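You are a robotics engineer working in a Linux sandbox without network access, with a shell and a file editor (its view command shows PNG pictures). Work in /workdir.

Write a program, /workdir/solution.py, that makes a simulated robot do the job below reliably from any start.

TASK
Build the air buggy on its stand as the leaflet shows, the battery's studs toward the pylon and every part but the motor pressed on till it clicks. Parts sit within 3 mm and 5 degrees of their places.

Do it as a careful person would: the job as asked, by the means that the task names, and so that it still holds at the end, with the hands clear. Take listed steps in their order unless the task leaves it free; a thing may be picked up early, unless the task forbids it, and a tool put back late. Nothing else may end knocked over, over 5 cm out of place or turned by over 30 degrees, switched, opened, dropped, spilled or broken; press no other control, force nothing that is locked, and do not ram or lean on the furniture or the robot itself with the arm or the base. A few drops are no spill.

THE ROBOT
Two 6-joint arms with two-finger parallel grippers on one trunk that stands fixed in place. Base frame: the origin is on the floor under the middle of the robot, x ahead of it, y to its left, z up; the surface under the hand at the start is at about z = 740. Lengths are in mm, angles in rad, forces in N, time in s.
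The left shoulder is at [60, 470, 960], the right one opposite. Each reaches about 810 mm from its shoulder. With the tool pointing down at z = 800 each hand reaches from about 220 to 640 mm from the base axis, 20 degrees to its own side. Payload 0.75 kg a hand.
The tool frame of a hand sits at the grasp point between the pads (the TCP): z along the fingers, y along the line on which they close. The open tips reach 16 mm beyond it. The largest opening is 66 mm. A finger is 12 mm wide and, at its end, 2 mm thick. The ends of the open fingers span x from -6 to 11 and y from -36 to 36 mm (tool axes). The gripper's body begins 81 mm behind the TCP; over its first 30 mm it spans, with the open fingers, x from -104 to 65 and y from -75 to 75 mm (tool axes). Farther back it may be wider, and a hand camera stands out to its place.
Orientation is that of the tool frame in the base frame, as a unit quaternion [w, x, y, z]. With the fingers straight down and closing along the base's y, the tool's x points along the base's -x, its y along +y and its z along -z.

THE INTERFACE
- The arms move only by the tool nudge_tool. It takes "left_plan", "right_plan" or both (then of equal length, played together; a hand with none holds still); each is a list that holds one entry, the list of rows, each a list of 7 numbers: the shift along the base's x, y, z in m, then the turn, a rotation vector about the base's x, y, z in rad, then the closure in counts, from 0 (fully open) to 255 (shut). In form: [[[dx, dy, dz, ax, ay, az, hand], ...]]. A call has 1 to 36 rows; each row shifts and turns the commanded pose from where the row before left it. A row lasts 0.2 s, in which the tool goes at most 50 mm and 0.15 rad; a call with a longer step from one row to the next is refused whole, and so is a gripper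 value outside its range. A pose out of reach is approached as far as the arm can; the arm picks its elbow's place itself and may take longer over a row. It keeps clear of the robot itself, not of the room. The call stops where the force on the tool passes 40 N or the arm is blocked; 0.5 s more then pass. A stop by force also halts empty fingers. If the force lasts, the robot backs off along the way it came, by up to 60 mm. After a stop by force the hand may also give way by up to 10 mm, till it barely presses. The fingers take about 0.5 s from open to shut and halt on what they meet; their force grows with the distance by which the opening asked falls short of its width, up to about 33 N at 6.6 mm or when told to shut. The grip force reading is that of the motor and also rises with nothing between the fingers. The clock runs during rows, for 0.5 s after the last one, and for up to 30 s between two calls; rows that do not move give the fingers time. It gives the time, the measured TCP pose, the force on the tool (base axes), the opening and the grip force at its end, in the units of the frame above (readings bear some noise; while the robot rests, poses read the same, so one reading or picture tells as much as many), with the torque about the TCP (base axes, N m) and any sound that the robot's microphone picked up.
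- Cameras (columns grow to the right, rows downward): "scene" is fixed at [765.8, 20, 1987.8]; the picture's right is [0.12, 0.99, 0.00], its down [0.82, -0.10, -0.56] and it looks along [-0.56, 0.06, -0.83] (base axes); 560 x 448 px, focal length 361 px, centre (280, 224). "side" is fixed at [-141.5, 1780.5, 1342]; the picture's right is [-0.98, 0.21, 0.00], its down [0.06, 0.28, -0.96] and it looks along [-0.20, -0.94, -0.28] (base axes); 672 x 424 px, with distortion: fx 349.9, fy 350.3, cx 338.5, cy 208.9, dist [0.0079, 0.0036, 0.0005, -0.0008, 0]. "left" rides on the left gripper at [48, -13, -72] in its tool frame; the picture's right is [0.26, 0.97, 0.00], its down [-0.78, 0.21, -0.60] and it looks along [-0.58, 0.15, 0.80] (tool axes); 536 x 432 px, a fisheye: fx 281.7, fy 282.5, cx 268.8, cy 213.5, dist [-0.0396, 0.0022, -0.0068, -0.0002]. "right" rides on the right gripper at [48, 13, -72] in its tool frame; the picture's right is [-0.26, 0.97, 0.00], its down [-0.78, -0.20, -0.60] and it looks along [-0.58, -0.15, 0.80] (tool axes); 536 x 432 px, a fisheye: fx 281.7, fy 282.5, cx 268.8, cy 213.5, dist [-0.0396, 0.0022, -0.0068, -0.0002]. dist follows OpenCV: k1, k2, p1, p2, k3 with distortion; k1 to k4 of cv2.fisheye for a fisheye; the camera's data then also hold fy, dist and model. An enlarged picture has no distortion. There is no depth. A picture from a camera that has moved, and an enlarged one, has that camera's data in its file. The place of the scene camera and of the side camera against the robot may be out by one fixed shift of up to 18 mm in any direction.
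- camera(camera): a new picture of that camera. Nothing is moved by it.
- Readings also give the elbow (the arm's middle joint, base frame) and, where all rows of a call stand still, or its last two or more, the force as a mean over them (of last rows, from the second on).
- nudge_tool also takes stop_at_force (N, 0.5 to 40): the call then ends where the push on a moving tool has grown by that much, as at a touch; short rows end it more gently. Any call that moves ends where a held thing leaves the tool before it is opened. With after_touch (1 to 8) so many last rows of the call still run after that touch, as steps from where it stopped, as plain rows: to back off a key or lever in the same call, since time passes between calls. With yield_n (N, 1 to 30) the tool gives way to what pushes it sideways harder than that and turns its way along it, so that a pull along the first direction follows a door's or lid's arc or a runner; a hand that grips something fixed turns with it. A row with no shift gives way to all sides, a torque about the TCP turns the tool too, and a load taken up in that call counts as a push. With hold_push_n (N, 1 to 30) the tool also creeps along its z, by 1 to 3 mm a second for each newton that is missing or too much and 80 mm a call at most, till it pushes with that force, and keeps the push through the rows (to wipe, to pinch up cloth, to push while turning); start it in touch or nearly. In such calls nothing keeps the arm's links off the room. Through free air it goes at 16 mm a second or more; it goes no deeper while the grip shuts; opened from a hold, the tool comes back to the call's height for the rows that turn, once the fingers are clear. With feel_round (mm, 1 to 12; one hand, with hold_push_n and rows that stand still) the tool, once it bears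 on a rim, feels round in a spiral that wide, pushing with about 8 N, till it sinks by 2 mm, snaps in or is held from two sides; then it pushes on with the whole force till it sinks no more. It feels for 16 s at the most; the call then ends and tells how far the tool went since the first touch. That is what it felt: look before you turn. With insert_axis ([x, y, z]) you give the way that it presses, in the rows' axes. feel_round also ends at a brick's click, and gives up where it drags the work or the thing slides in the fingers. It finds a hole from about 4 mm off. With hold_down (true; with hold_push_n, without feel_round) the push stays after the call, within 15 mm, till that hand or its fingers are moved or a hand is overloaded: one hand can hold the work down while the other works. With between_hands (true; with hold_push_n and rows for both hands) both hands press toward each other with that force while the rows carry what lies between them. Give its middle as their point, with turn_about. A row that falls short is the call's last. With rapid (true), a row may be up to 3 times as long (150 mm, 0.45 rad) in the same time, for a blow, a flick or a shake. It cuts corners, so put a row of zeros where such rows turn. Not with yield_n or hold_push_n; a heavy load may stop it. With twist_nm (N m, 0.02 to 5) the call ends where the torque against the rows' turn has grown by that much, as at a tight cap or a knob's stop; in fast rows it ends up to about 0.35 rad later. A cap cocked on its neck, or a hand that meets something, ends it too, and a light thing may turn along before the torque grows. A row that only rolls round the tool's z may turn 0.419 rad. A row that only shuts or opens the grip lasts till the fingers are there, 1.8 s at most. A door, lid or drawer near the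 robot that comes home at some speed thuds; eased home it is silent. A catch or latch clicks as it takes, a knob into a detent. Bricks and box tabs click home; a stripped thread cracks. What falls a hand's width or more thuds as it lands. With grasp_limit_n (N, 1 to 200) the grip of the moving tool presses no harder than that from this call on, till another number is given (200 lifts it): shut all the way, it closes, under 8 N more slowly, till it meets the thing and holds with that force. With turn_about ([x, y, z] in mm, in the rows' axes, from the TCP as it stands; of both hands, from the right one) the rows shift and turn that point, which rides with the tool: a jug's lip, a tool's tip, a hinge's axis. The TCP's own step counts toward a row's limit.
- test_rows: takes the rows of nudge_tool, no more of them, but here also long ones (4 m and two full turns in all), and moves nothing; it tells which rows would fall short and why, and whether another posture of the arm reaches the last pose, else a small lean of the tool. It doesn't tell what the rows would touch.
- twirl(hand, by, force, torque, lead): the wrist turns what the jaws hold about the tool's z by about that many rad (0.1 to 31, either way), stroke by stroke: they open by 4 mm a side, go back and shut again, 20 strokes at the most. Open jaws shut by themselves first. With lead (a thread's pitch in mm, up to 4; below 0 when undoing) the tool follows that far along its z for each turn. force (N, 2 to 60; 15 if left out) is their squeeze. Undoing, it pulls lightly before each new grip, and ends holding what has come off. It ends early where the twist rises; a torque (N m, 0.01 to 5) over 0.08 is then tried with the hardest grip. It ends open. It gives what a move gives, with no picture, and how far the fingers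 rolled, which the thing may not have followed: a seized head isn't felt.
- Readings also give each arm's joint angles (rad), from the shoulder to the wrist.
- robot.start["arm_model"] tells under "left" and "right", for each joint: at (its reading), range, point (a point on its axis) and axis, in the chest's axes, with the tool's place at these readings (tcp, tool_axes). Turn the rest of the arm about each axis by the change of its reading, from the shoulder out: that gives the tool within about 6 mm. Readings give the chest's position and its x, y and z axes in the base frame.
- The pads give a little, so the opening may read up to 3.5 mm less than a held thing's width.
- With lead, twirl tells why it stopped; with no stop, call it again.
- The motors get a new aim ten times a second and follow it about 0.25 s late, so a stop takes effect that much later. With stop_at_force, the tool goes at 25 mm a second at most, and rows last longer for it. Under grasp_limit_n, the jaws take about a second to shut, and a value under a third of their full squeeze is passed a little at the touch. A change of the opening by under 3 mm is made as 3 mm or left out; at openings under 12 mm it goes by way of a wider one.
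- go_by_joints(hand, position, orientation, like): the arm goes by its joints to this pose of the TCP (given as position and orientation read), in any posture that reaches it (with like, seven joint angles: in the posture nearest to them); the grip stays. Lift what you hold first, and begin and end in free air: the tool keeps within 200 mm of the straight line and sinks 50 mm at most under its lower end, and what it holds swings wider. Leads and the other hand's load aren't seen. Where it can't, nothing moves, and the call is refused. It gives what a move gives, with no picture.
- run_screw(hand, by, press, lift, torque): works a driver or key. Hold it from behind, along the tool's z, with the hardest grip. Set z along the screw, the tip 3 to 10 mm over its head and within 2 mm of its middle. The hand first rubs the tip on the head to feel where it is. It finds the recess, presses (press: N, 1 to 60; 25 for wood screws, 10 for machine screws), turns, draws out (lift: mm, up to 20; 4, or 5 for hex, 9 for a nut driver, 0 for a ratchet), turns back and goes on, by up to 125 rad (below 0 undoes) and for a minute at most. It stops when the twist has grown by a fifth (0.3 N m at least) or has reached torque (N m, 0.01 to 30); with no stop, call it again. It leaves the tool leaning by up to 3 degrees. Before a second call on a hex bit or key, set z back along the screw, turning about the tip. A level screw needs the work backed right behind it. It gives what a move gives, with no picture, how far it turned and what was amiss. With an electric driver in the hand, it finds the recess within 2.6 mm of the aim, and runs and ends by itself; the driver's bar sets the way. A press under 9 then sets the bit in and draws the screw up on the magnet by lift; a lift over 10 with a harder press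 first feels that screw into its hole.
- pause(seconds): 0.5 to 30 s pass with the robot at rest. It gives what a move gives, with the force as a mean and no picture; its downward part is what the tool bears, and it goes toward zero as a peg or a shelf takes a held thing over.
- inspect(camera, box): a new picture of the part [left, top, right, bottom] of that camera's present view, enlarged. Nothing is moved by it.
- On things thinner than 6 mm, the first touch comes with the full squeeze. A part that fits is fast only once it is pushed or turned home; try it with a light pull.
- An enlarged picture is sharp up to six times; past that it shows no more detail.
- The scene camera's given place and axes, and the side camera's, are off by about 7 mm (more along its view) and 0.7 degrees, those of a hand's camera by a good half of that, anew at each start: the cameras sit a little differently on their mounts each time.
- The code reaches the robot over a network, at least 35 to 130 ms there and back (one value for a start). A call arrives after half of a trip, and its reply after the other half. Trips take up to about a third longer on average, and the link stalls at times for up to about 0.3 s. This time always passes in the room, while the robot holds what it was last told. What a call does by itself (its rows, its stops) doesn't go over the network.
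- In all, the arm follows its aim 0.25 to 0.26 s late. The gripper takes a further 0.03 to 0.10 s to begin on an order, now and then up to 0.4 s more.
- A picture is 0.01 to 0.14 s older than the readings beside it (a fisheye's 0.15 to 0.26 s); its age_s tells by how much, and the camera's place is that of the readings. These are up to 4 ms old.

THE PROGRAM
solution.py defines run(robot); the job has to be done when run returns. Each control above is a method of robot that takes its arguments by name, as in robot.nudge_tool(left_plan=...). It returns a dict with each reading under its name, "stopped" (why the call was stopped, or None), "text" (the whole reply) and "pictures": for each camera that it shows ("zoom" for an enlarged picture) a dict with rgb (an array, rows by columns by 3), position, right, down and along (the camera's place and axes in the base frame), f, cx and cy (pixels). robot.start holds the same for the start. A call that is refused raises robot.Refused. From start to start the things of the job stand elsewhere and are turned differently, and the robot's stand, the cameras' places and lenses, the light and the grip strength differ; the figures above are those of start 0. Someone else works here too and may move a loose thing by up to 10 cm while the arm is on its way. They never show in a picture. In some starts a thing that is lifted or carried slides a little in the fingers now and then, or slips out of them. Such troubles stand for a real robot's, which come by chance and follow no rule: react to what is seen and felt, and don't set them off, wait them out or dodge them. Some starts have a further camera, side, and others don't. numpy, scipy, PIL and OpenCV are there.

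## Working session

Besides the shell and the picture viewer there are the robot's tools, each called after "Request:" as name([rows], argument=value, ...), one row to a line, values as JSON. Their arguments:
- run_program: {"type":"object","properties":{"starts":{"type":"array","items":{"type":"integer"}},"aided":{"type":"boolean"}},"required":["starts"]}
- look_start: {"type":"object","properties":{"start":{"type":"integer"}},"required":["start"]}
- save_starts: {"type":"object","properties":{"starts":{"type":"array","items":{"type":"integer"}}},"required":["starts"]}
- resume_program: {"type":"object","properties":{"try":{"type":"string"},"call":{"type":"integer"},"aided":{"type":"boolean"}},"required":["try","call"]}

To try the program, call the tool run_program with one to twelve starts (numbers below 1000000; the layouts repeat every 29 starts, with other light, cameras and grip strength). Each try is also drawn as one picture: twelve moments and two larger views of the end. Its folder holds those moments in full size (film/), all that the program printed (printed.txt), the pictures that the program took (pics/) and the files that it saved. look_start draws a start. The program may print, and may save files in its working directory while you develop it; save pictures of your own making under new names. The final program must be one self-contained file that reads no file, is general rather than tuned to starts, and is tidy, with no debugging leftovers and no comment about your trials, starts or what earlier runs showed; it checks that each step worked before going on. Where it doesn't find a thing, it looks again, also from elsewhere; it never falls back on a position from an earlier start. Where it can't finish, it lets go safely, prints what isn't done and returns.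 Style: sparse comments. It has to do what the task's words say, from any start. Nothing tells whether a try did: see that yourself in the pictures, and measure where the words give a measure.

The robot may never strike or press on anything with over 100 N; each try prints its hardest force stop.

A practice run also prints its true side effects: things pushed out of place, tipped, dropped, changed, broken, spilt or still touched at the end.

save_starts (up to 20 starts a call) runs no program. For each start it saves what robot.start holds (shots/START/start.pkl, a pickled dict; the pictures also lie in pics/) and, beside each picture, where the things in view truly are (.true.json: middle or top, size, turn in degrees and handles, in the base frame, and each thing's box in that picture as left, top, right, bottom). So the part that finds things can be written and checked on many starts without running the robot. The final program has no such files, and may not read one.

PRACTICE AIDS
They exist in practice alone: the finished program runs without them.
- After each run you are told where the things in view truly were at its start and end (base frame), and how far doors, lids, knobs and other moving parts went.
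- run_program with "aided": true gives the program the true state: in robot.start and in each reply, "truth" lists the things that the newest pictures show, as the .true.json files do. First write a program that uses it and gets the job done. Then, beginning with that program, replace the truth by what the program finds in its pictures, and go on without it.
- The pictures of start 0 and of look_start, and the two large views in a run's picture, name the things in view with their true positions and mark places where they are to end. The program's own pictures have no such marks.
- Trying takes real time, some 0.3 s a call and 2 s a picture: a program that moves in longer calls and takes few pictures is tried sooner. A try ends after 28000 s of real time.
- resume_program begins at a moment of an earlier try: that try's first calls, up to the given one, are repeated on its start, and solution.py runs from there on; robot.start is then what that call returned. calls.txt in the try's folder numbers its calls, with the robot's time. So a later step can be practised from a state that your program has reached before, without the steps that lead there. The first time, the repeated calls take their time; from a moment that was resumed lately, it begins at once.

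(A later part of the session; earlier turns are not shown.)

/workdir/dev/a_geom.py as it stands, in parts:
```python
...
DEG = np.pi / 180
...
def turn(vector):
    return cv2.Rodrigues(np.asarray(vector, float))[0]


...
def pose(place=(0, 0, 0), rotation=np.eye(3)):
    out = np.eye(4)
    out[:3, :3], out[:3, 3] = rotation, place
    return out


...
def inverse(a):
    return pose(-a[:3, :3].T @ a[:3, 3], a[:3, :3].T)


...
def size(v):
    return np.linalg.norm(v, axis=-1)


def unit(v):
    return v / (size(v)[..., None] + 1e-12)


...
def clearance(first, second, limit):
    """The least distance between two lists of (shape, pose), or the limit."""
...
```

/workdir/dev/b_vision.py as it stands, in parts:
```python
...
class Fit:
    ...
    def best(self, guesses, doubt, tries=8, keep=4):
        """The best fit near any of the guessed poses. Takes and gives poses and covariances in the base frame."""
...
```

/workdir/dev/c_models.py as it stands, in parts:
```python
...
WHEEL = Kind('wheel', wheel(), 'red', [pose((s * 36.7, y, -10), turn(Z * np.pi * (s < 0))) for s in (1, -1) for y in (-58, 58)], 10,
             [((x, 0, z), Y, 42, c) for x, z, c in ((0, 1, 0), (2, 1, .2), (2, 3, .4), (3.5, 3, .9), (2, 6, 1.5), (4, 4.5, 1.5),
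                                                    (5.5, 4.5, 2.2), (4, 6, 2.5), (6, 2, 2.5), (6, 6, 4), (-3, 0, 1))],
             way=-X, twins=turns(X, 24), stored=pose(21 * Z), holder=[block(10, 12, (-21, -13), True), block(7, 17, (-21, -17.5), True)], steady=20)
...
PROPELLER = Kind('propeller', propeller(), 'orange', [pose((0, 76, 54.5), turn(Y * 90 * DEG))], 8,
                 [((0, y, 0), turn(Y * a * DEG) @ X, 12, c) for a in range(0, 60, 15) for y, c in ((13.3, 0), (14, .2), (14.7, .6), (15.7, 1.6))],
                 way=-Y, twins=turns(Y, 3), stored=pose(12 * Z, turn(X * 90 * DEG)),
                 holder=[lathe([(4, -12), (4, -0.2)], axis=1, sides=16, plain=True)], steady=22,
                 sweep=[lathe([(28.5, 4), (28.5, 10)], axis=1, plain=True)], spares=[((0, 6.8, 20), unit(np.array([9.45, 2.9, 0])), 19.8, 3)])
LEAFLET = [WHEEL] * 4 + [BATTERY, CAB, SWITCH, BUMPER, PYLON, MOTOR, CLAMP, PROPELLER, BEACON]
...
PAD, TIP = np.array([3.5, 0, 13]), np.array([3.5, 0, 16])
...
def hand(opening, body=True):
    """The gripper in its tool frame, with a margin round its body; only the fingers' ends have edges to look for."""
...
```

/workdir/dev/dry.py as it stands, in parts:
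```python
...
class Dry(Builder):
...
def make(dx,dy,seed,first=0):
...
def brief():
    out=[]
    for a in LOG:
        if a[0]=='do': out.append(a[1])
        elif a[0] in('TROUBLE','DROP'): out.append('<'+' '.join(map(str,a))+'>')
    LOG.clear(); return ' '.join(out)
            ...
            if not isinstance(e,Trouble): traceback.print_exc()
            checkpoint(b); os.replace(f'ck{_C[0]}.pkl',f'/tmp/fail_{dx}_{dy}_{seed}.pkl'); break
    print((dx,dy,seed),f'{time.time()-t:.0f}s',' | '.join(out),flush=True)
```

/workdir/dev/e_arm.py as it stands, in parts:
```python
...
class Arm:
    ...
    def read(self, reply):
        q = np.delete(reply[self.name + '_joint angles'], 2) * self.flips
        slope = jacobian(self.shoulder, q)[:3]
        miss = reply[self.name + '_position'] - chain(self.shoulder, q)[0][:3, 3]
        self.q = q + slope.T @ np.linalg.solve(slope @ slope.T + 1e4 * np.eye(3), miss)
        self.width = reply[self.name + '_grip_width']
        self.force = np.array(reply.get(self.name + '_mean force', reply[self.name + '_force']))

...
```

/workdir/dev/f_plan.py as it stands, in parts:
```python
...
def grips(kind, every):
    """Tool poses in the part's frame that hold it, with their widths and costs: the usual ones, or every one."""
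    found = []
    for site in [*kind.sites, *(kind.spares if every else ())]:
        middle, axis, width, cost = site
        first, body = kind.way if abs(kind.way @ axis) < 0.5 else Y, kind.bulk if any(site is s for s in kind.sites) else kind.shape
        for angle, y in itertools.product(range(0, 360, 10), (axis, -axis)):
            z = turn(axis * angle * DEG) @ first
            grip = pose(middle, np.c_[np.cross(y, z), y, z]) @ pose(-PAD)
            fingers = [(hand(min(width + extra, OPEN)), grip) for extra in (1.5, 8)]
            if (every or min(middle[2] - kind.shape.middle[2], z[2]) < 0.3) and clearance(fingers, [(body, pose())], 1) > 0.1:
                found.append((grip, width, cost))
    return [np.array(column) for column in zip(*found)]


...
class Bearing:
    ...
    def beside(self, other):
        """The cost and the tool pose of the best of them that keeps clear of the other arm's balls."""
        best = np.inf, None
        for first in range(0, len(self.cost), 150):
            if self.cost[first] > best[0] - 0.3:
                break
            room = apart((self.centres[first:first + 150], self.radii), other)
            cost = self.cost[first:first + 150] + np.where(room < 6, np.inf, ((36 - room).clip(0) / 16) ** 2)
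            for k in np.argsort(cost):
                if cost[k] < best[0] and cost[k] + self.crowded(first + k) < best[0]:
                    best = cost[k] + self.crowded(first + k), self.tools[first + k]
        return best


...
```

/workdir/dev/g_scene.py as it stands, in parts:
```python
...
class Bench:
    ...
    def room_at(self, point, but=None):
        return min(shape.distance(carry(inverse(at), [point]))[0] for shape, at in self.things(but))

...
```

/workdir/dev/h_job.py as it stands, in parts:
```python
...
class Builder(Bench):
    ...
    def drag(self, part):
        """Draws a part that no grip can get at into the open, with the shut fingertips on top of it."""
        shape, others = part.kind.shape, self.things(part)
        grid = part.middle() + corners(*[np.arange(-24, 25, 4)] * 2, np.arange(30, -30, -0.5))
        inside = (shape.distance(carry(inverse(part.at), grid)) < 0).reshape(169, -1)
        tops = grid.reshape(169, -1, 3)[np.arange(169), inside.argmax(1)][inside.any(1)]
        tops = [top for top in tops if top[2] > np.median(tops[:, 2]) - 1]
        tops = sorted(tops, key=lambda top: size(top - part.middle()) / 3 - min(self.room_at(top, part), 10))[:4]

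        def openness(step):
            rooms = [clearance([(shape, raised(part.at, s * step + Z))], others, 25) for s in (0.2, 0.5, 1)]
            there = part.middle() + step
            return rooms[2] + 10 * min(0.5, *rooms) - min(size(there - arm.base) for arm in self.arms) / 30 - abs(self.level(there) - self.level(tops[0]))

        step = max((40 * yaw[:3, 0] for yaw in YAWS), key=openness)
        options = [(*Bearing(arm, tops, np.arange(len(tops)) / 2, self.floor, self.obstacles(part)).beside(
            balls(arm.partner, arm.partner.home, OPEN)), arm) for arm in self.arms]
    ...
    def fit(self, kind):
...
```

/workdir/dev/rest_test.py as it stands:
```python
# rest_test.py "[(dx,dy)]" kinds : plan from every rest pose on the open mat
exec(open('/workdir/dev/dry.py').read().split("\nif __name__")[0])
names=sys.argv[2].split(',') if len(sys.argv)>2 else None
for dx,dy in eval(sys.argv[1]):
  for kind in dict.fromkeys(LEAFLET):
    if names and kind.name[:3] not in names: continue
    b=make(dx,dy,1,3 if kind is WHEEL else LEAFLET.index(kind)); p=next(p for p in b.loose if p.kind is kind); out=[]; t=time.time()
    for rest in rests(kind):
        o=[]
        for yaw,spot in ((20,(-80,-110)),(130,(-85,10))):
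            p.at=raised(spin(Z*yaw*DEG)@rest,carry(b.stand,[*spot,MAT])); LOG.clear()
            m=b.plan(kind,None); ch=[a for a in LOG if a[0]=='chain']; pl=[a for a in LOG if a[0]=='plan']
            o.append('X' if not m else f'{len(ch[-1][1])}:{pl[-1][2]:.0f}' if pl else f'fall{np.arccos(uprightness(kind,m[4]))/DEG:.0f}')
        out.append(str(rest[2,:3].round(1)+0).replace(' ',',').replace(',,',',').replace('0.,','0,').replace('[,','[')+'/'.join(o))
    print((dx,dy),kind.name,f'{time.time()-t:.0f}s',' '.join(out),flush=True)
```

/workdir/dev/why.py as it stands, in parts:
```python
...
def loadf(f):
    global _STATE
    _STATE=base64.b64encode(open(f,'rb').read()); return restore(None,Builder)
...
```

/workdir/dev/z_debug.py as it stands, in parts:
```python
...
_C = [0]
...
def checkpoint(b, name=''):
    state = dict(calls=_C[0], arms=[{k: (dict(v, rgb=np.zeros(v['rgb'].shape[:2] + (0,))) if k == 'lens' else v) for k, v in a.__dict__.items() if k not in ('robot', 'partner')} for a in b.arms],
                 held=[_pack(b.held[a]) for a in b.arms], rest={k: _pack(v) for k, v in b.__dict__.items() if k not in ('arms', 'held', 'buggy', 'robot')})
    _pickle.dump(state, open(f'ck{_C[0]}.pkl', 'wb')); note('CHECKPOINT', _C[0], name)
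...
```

```bash
cd /workdir/dev; cat > /tmp/t.py <<'E'
exec(open('/workdir/dev/dry.py').read().split("\nif __name__")[0])
kind=PROPELLER
print([len(grips(kind,e)[0]) for e in (False,True)])
middle,axis,width,cost=kind.spares[0]
for angle in range(0,360,30):
    z=turn(axis*angle*DEG)@(kind.way if abs(kind.way@axis)<.5 else Y); y=axis
    grip=pose(middle,np.c_[np.cross(y,z),y,z])@pose(-PAD)
    print(angle,z.round(2),z@y,[round(clearance([(hand(width+e),grip)],[(kind.shape,pose())],3),2) for e in (1.5,8)])
E
python /tmp/t.py 2>&1 | cut -c1-420; sed -n 1,222p a_geom.py | grep -n "def clearance" -A28
```

```text
[144, 144]
0 [ 0. -1.  0.] -0.2933748870594633 [np.float64(-0.99), np.float64(1.12)]
30 [-0.04 -0.88 -0.48] -0.2933748870594633 [np.float64(-0.98), np.float64(0.06)]
60 [-0.14 -0.54 -0.83] -0.2933748870594633 [np.float64(-0.98), np.float64(0.01)]
90 [-0.28 -0.09 -0.96] -0.2933748870594633 [np.float64(-0.99), np.float64(0.26)]
120 [-0.42  0.37 -0.83] -0.2933748870594634 [np.float64(-0.86), np.float64(-0.26)]
150 [-0.52  0.71 -0.48] -0.2933748870594633 [np.float64(-0.59), np.float64(1.57)]
180 [-0.56  0.83 -0.  ] -0.29337488705946324 [np.float64(-0.6), np.float64(2.17)]
210 [-0.52  0.71  0.48] -0.293374887059463 [np.float64(-0.8), np.float64(1.67)]
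240 [-0.42  0.37  0.83] -0.29337488705946335 [np.float64(-5.1), np.float64(-3.05)]
270 [-0.28 -0.09  0.96] -0.29337488705946335 [np.float64(-5.63), np.float64(-5.55)]
300 [-0.14 -0.54  0.83] -0.29337488705946324 [np.float64(-3.72), np.float64(-4.23)]
330 [-0.04 -0.88  0.48] -0.2933748870594633 [np.float64(-0.84), np.float64(2.22)]
209:def clearance(first, second, limit):
210-    """The least distance between two lists of (shape, pose), or the limit."""
211-    for (a, at), (b, bt) in itertools.product(first, second):
212-        if size(carry(at, a.middle) - carry(bt, b.middle)) < a.radius + b.radius + limit:
213-            between = inverse(at) @ bt
214-            limit = min(a.nearest(carry(between, b.skin), limit), b.nearest(carry(inverse(between), a.skin), limit))
215-        if limit <= 0:
216-            break
217-    return limit
218-
219-
220-def joined(bodies):
221-    return Shape([Solid(carry(at, s.points), s.plain, s.dull) for shape, at in bodies for s in shape.solids],
222-                 [(carry(at, line), at[:3, :3] @ normal) for shape, at in bodies for line, normal in shape.outlines])
```

```bash
cd /workdir; ./ed <<'E'
sub('f_plan.py',("""        first, body = kind.way if abs(kind.way @ axis) < 0.5 else Y, kind.bulk if any(site is s for s in kind.sites) else kind.shape
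""","""        first = unit(np.cross(axis, kind.way if abs(kind.way @ axis) < 0.5 else Y))
        body = kind.bulk if any(site is s for s in kind.sites) else kind.shape
"""))
E
cd dev; python rest_test.py "[(0,0)]" pro; cat /tmp/d1.txt
```

```text
1886 lines
(0, 0) propeller 7s [0,-1.,0.]fall97/fall96 [0,1.,0.]1:3/1:3 [0.1,-0.8,0.6]fall51/fall71
```

```bash
sleep 150; cat /tmp/d1.txt
```

```text
(no output)
```

```bash
which py-spy; pid=$(pgrep -f "python3.13 dry.py"); kill -INT $pid; sleep 2; cat /tmp/d1.txt | cut -c1-200
```

```text
which: no py-spy in (/usr/local/sbin:/usr/local/bin:/usr/sbin:/usr/bin:/sbin:/bin)
```

```bash
sleep 3; ps aux | grep dry.py | head; cat /tmp/d1.txt | cut -c1-200; cd /workdir/dev; cat > /tmp/t.py <<'E'
import faulthandler; faulthandler.dump_traceback_later(100, exit=True)
exec(open('/workdir/dev/dry.py').read().split("\nif __name__")[0])
b=make(0,0,1,0); b.chance=.08
for kind in LEAFLET:
    t=time.time()
    try: b.fit(kind)
    finally: print(kind.name,round(time.time()-t),brief(),flush=True)
E
python /tmp/t.py 2>&1 | cut -c1-600
```

```text
agent     7046  0.0  0.0   7696  3256 ?        S    03:47   0:00 timeout 560 python dry.py [(0,0,1),(100,-150,2)] (0,13) 0.08
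agent     7205  0.0  0.0   4320  2636 ?        S    03:51   0:00 grep dry.py
wheel 2 lP10 lS31
wheel 19 lP0 lS45
wheel 8 rP46 rS18
Timeout (0:01:40)!
Thread 0x00007f6f2c6f7780 (most recent call first):
  File "sol", line 179 in nearest
  File "sol", line 214 in clearance
  File "sol", line 939 in <genexpr>
  File "sol", line 939 in crowding
  File "sol", line 958 in crowded
  File "sol", line 970 in beside
  File "sol", line 1607 in drag
  File "<string>", line 41 in drag
  File "sol", line 1757 in step
  File "sol", line 1778 in fit
  File "/tmp/t.py", line 6 in <module>
```

```bash
pkill -f dry.py; cd /workdir/dev; cat > /tmp/t.py <<'E'
exec(open('/workdir/dev/dry.py').read().split("\nif __name__")[0])
b=make(0,0,1,0); b.chance=.08
def drag(self,p):
    print(brief()); print(inverse(self.stand)@p.at); checkpoint(self); os.replace(f'ck{_C[0]}.pkl','/tmp/fail_drag.pkl'); sys.exit()
Dry.drag=drag
for kind in LEAFLET:
    t=time.time()
    try: b.fit(kind)
    finally: print(kind.name,round(time.time()-t),brief(),flush=True)
E
python /tmp/t.py 2>&1 | cut -c1-600; cat look.py offline.py why.py
```

```text
wheel 2 lP10 lS31
wheel 19 lP0 lS45
wheel 7 rP46 rS18
lP10 lR15 rP11 rS32 <DROP wheel [ 32. -72.] [1. 0. 0.]> <TROUBLE dropped>
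[[  0.    -0.42   0.91  31.69]
 [ -0.    -0.91  -0.42 -71.9 ]
 [  1.     0.    -0.   -25.62]
 [  0.     0.     0.     1.  ]]
wheel 71 
exec(open('/workdir/dev/offline.py').read().split("if __name__")[0])
import json
from PIL import Image
def shown(*a): pass
def load_trace(run):
    f=open(sorted(glob.glob(f'/workdir/runs/{run}*'))[0]+'/trace.pkl','rb'); out=[]
    while True:
        try: out.append(pickle.load(f))
        except EOFError: return out
def zooms(run):
    d=sorted(glob.glob(f'/workdir/runs/{run}*'))[0]
    Z=sorted(glob.glob(d+'/pics/*_zoom.png'),key=lambda f:int(os.path.basename(f).split('_')[0]))
    calls=[int(l.split()[0]) for l in open(d+'/calls.txt') if 'inspect' in l]
    return list(zip(calls[-len(Z):],Z))
def picture(run,k,b):
    """k-th zoom of the run, with the calibrated camera; sets that arm's q and width"""
    call,f=zooms(run)[k]; j=json.load(open(f[:-3]+'json')); j['rgb']=np.array(Image.open(f).convert('RGB'))
    t=[t for t in load_trace(run) if t[0]<call][-1]; arm=next(a for a in b.arms if a.name==t[1]); arm.q,arm.width=t[4],t[7]
    return Picture(j,arm.camera),arm
def draw(p,items,k=1.5):
    im=cv2.resize(np.ascontiguousarray(p.rgb),None,fx=k,fy=k,interpolation=cv2.INTER_CUBIC)
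    for shape,at,col in items:
        A=inverse(p.camera)@at
        for a,b_ in [e[:2] for s in shape.solids for e in s.edges]+[(l[i-1],l[i]) for l,_ in shape.outlines for i in range(len(l))]:
            u=((p.project(carry(A,[a,b_]))+.5)*k-.5).clip(-1e4,1e4)
            cv2.line(im,tuple((u[0]*16).astype(int).tolist()),tuple((u[1]*16).astype(int).tolist()),col,1,cv2.LINE_AA,4)
    return np.ascontiguousarray(im[::-1,::-1])
def save(ims,cols,sz=500):
    ims=[Image.fromarray(i) for i in ims]; ims=[i.resize((sz,int(sz*i.height/i.width)),Image.LANCZOS) for i in ims]; h=max(i.height for i in ims)
    M=Image.new('RGB',(sz*cols,h*((len(ims)+cols-1)//cols)))
    for k,i in enumerate(ims): M.paste(i,((k%cols)*sz,(k//cols)*h))
    M.save('/workdir/pics/a.png')
# offline planning test: python offline.py dx dy
import sys,os,glob,base64,time,pickle
os.chdir('/tmp')
src=''.join(open(f).read() for f in sorted(glob.glob('/workdir/dev/[a-y]_*.py')))+open('/workdir/dev/z_debug.py').read()
exec(compile(src,'sol','exec'))
def note(*a): print('   ',*a)
def load(ck,dx=0,dy=0):
    global _STATE
    _STATE=base64.b64encode(open(sorted(glob.glob(f"""/workdir/runs/{ck.split(":")[0]}*/ck{ck.split(":")[1]}.pkl"""))[0],'rb').read())
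    b=restore(None,Builder); d=np.array([dx,dy,0.])
    b.chassis=raised(b.chassis,d); b.stand=raised(b.stand,d); b.holders=[(s,raised(a,d)) for s,a in b.holders]
    for p in b.loose: p.at=raised(p.at,d)
    return b
if __name__=='__main__':
  for dx,dy in eval(sys.argv[1]):
    b=load('014:133',dx,dy); print('layout',dx,dy)
    for kind in LEAFLET:
        t=time.time(); out=[]
        note=lambda *a: out.append(a)
        try: part,arm,tool,width,place,seated=b.plan(kind)
        except Trouble as e: print(kind.name,e); part=next(p for p in b.loose if p.kind is kind); seated=False
        ch=[o for o in out if o[0]=='chain']
        print(' ',kind.name,round(out[-1][2],1) if out and out[-1][0]=='plan' else None,[(m[0],int(m[1]),float(m[2]),m[3].astype(int).tolist()) for m in ch[-1][1]] if ch else None,ch and ch[-1][2],f'{time.time()-t:.1f}s')
        last=ch[-1][1][-1][3] if ch else b.chassis[:3,3]
        seat=min(b.seats(kind),key=lambda s:size((b.chassis@s)[:3,3]-last))
        b.loose.remove(part); part.at=seat; b.mounted.append(part); b.buggy=joined([(CHASSIS.shape, pose())] + [p.body() for p in b.mounted])
# why.py /tmp/fail.pkl : which ends are feasible
exec(open('/workdir/dev/dry.py').read().split("\nif __name__")[0])
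def loadf(f):
    global _STATE
    _STATE=base64.b64encode(open(f,'rb').read()); return restore(None,Builder)
def feas(b,kind,at,but,seat):
    frames,widths,costs=grips(kind,True); tools=at@(kind.twins@frames[:,None]); out=[]
    for arm in b.arms:
        e=effort(arm,tools,b.floor); ok=[]; ok2=[]
        for g,t in np.argwhere(np.isfinite(e)):
            way=0 if not seat else at[:3,:3]@kind.way
            c=crowding(tools[g,t],widths[g]+(2.5 if seat else 7),b.obstacles(but),.1 if seat else .8,way)
            if np.isfinite(c): ok.append((e[g,t]+c+costs[g],g))
        out.append(f'{arm.name}: reach {np.isfinite(e).sum()} free {len(ok)} grips {len(set(g for _,g in ok))} best {min(ok)[0] if ok else -1:.1f}')
    return out
if __name__=='__main__':
  for f in sys.argv[1:]:
    b=loadf(f); kind=LEAFLET[len(b.mounted)]; print(f,kind.name,gap(b.stand,b.chassis)/[1,1,1,DEG,DEG,DEG])
    for p in b.loose:
        if p.kind is kind: print('  part',(inverse(b.stand)@p.at)[:3,3].round(),(inverse(b.stand)@p.at)[:3,0].round(1),feas(b,kind,p.at,p,False))
    for s in b.seats(kind): print('  seat',s[:3,3],feas(b,kind,b.chassis@s,None,True))
```

```bash
cd /workdir; ./ed <<'E'
sub('h_job.py',("""        tops = sorted(tops, key=lambda top: size(top - part.middle()) / 3 - min(self.room_at(top, part), 10))[:4]
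""","""        rooms = [min(12, *(self.room_at(top + height * Z, part) - height / 3 for height in (5, 15, 25, 40))) for top in tops]
        tops = [tops[k] for k in np.argsort(size(tops - part.middle()) / 3 - rooms)[:4]]
"""))
sub('f_plan.py',("""            if self.cost[first] > best[0] - 0.3:
                break
""","""            if self.cost[first] > best[0] - 0.3 or len(self.extra) > 900:
                break
"""))
E
cd dev; cat > /tmp/t.py <<'E'
exec(open('/workdir/dev/why.py').read().split("\nif __name__")[0])
b=loadf('/tmp/fail_drag.pkl'); b.__class__=Dry
for a in b.arms: a.bench=b
p=next(p for p in b.loose if p.kind is WHEEL); t=time.time()
try: b.drag(p)
finally: print(time.time()-t,[a for a in LOG if a[0]!='dragging'])
E
python /tmp/t.py 2>&1 | cut -c1-600; grep -n "^def size" -A3 a_geom.py
```

```text
1887 lines
0.7472944259643555 [('drag', 'wheel', array([ 38.64, -10.35,   0.  ]), array([19.94, -1.01, 23.19])), ('steady', 'right', np.float64(14.999999999999995), array([ 0.7 ,  0.01,  0.84, -0.27, -0.06, -0.05]), array([-1.47, -1.46,  0.26])), ('do', 'DRAG')]
61:def size(v):
62-    return np.linalg.norm(v, axis=-1)
63-
64-
```

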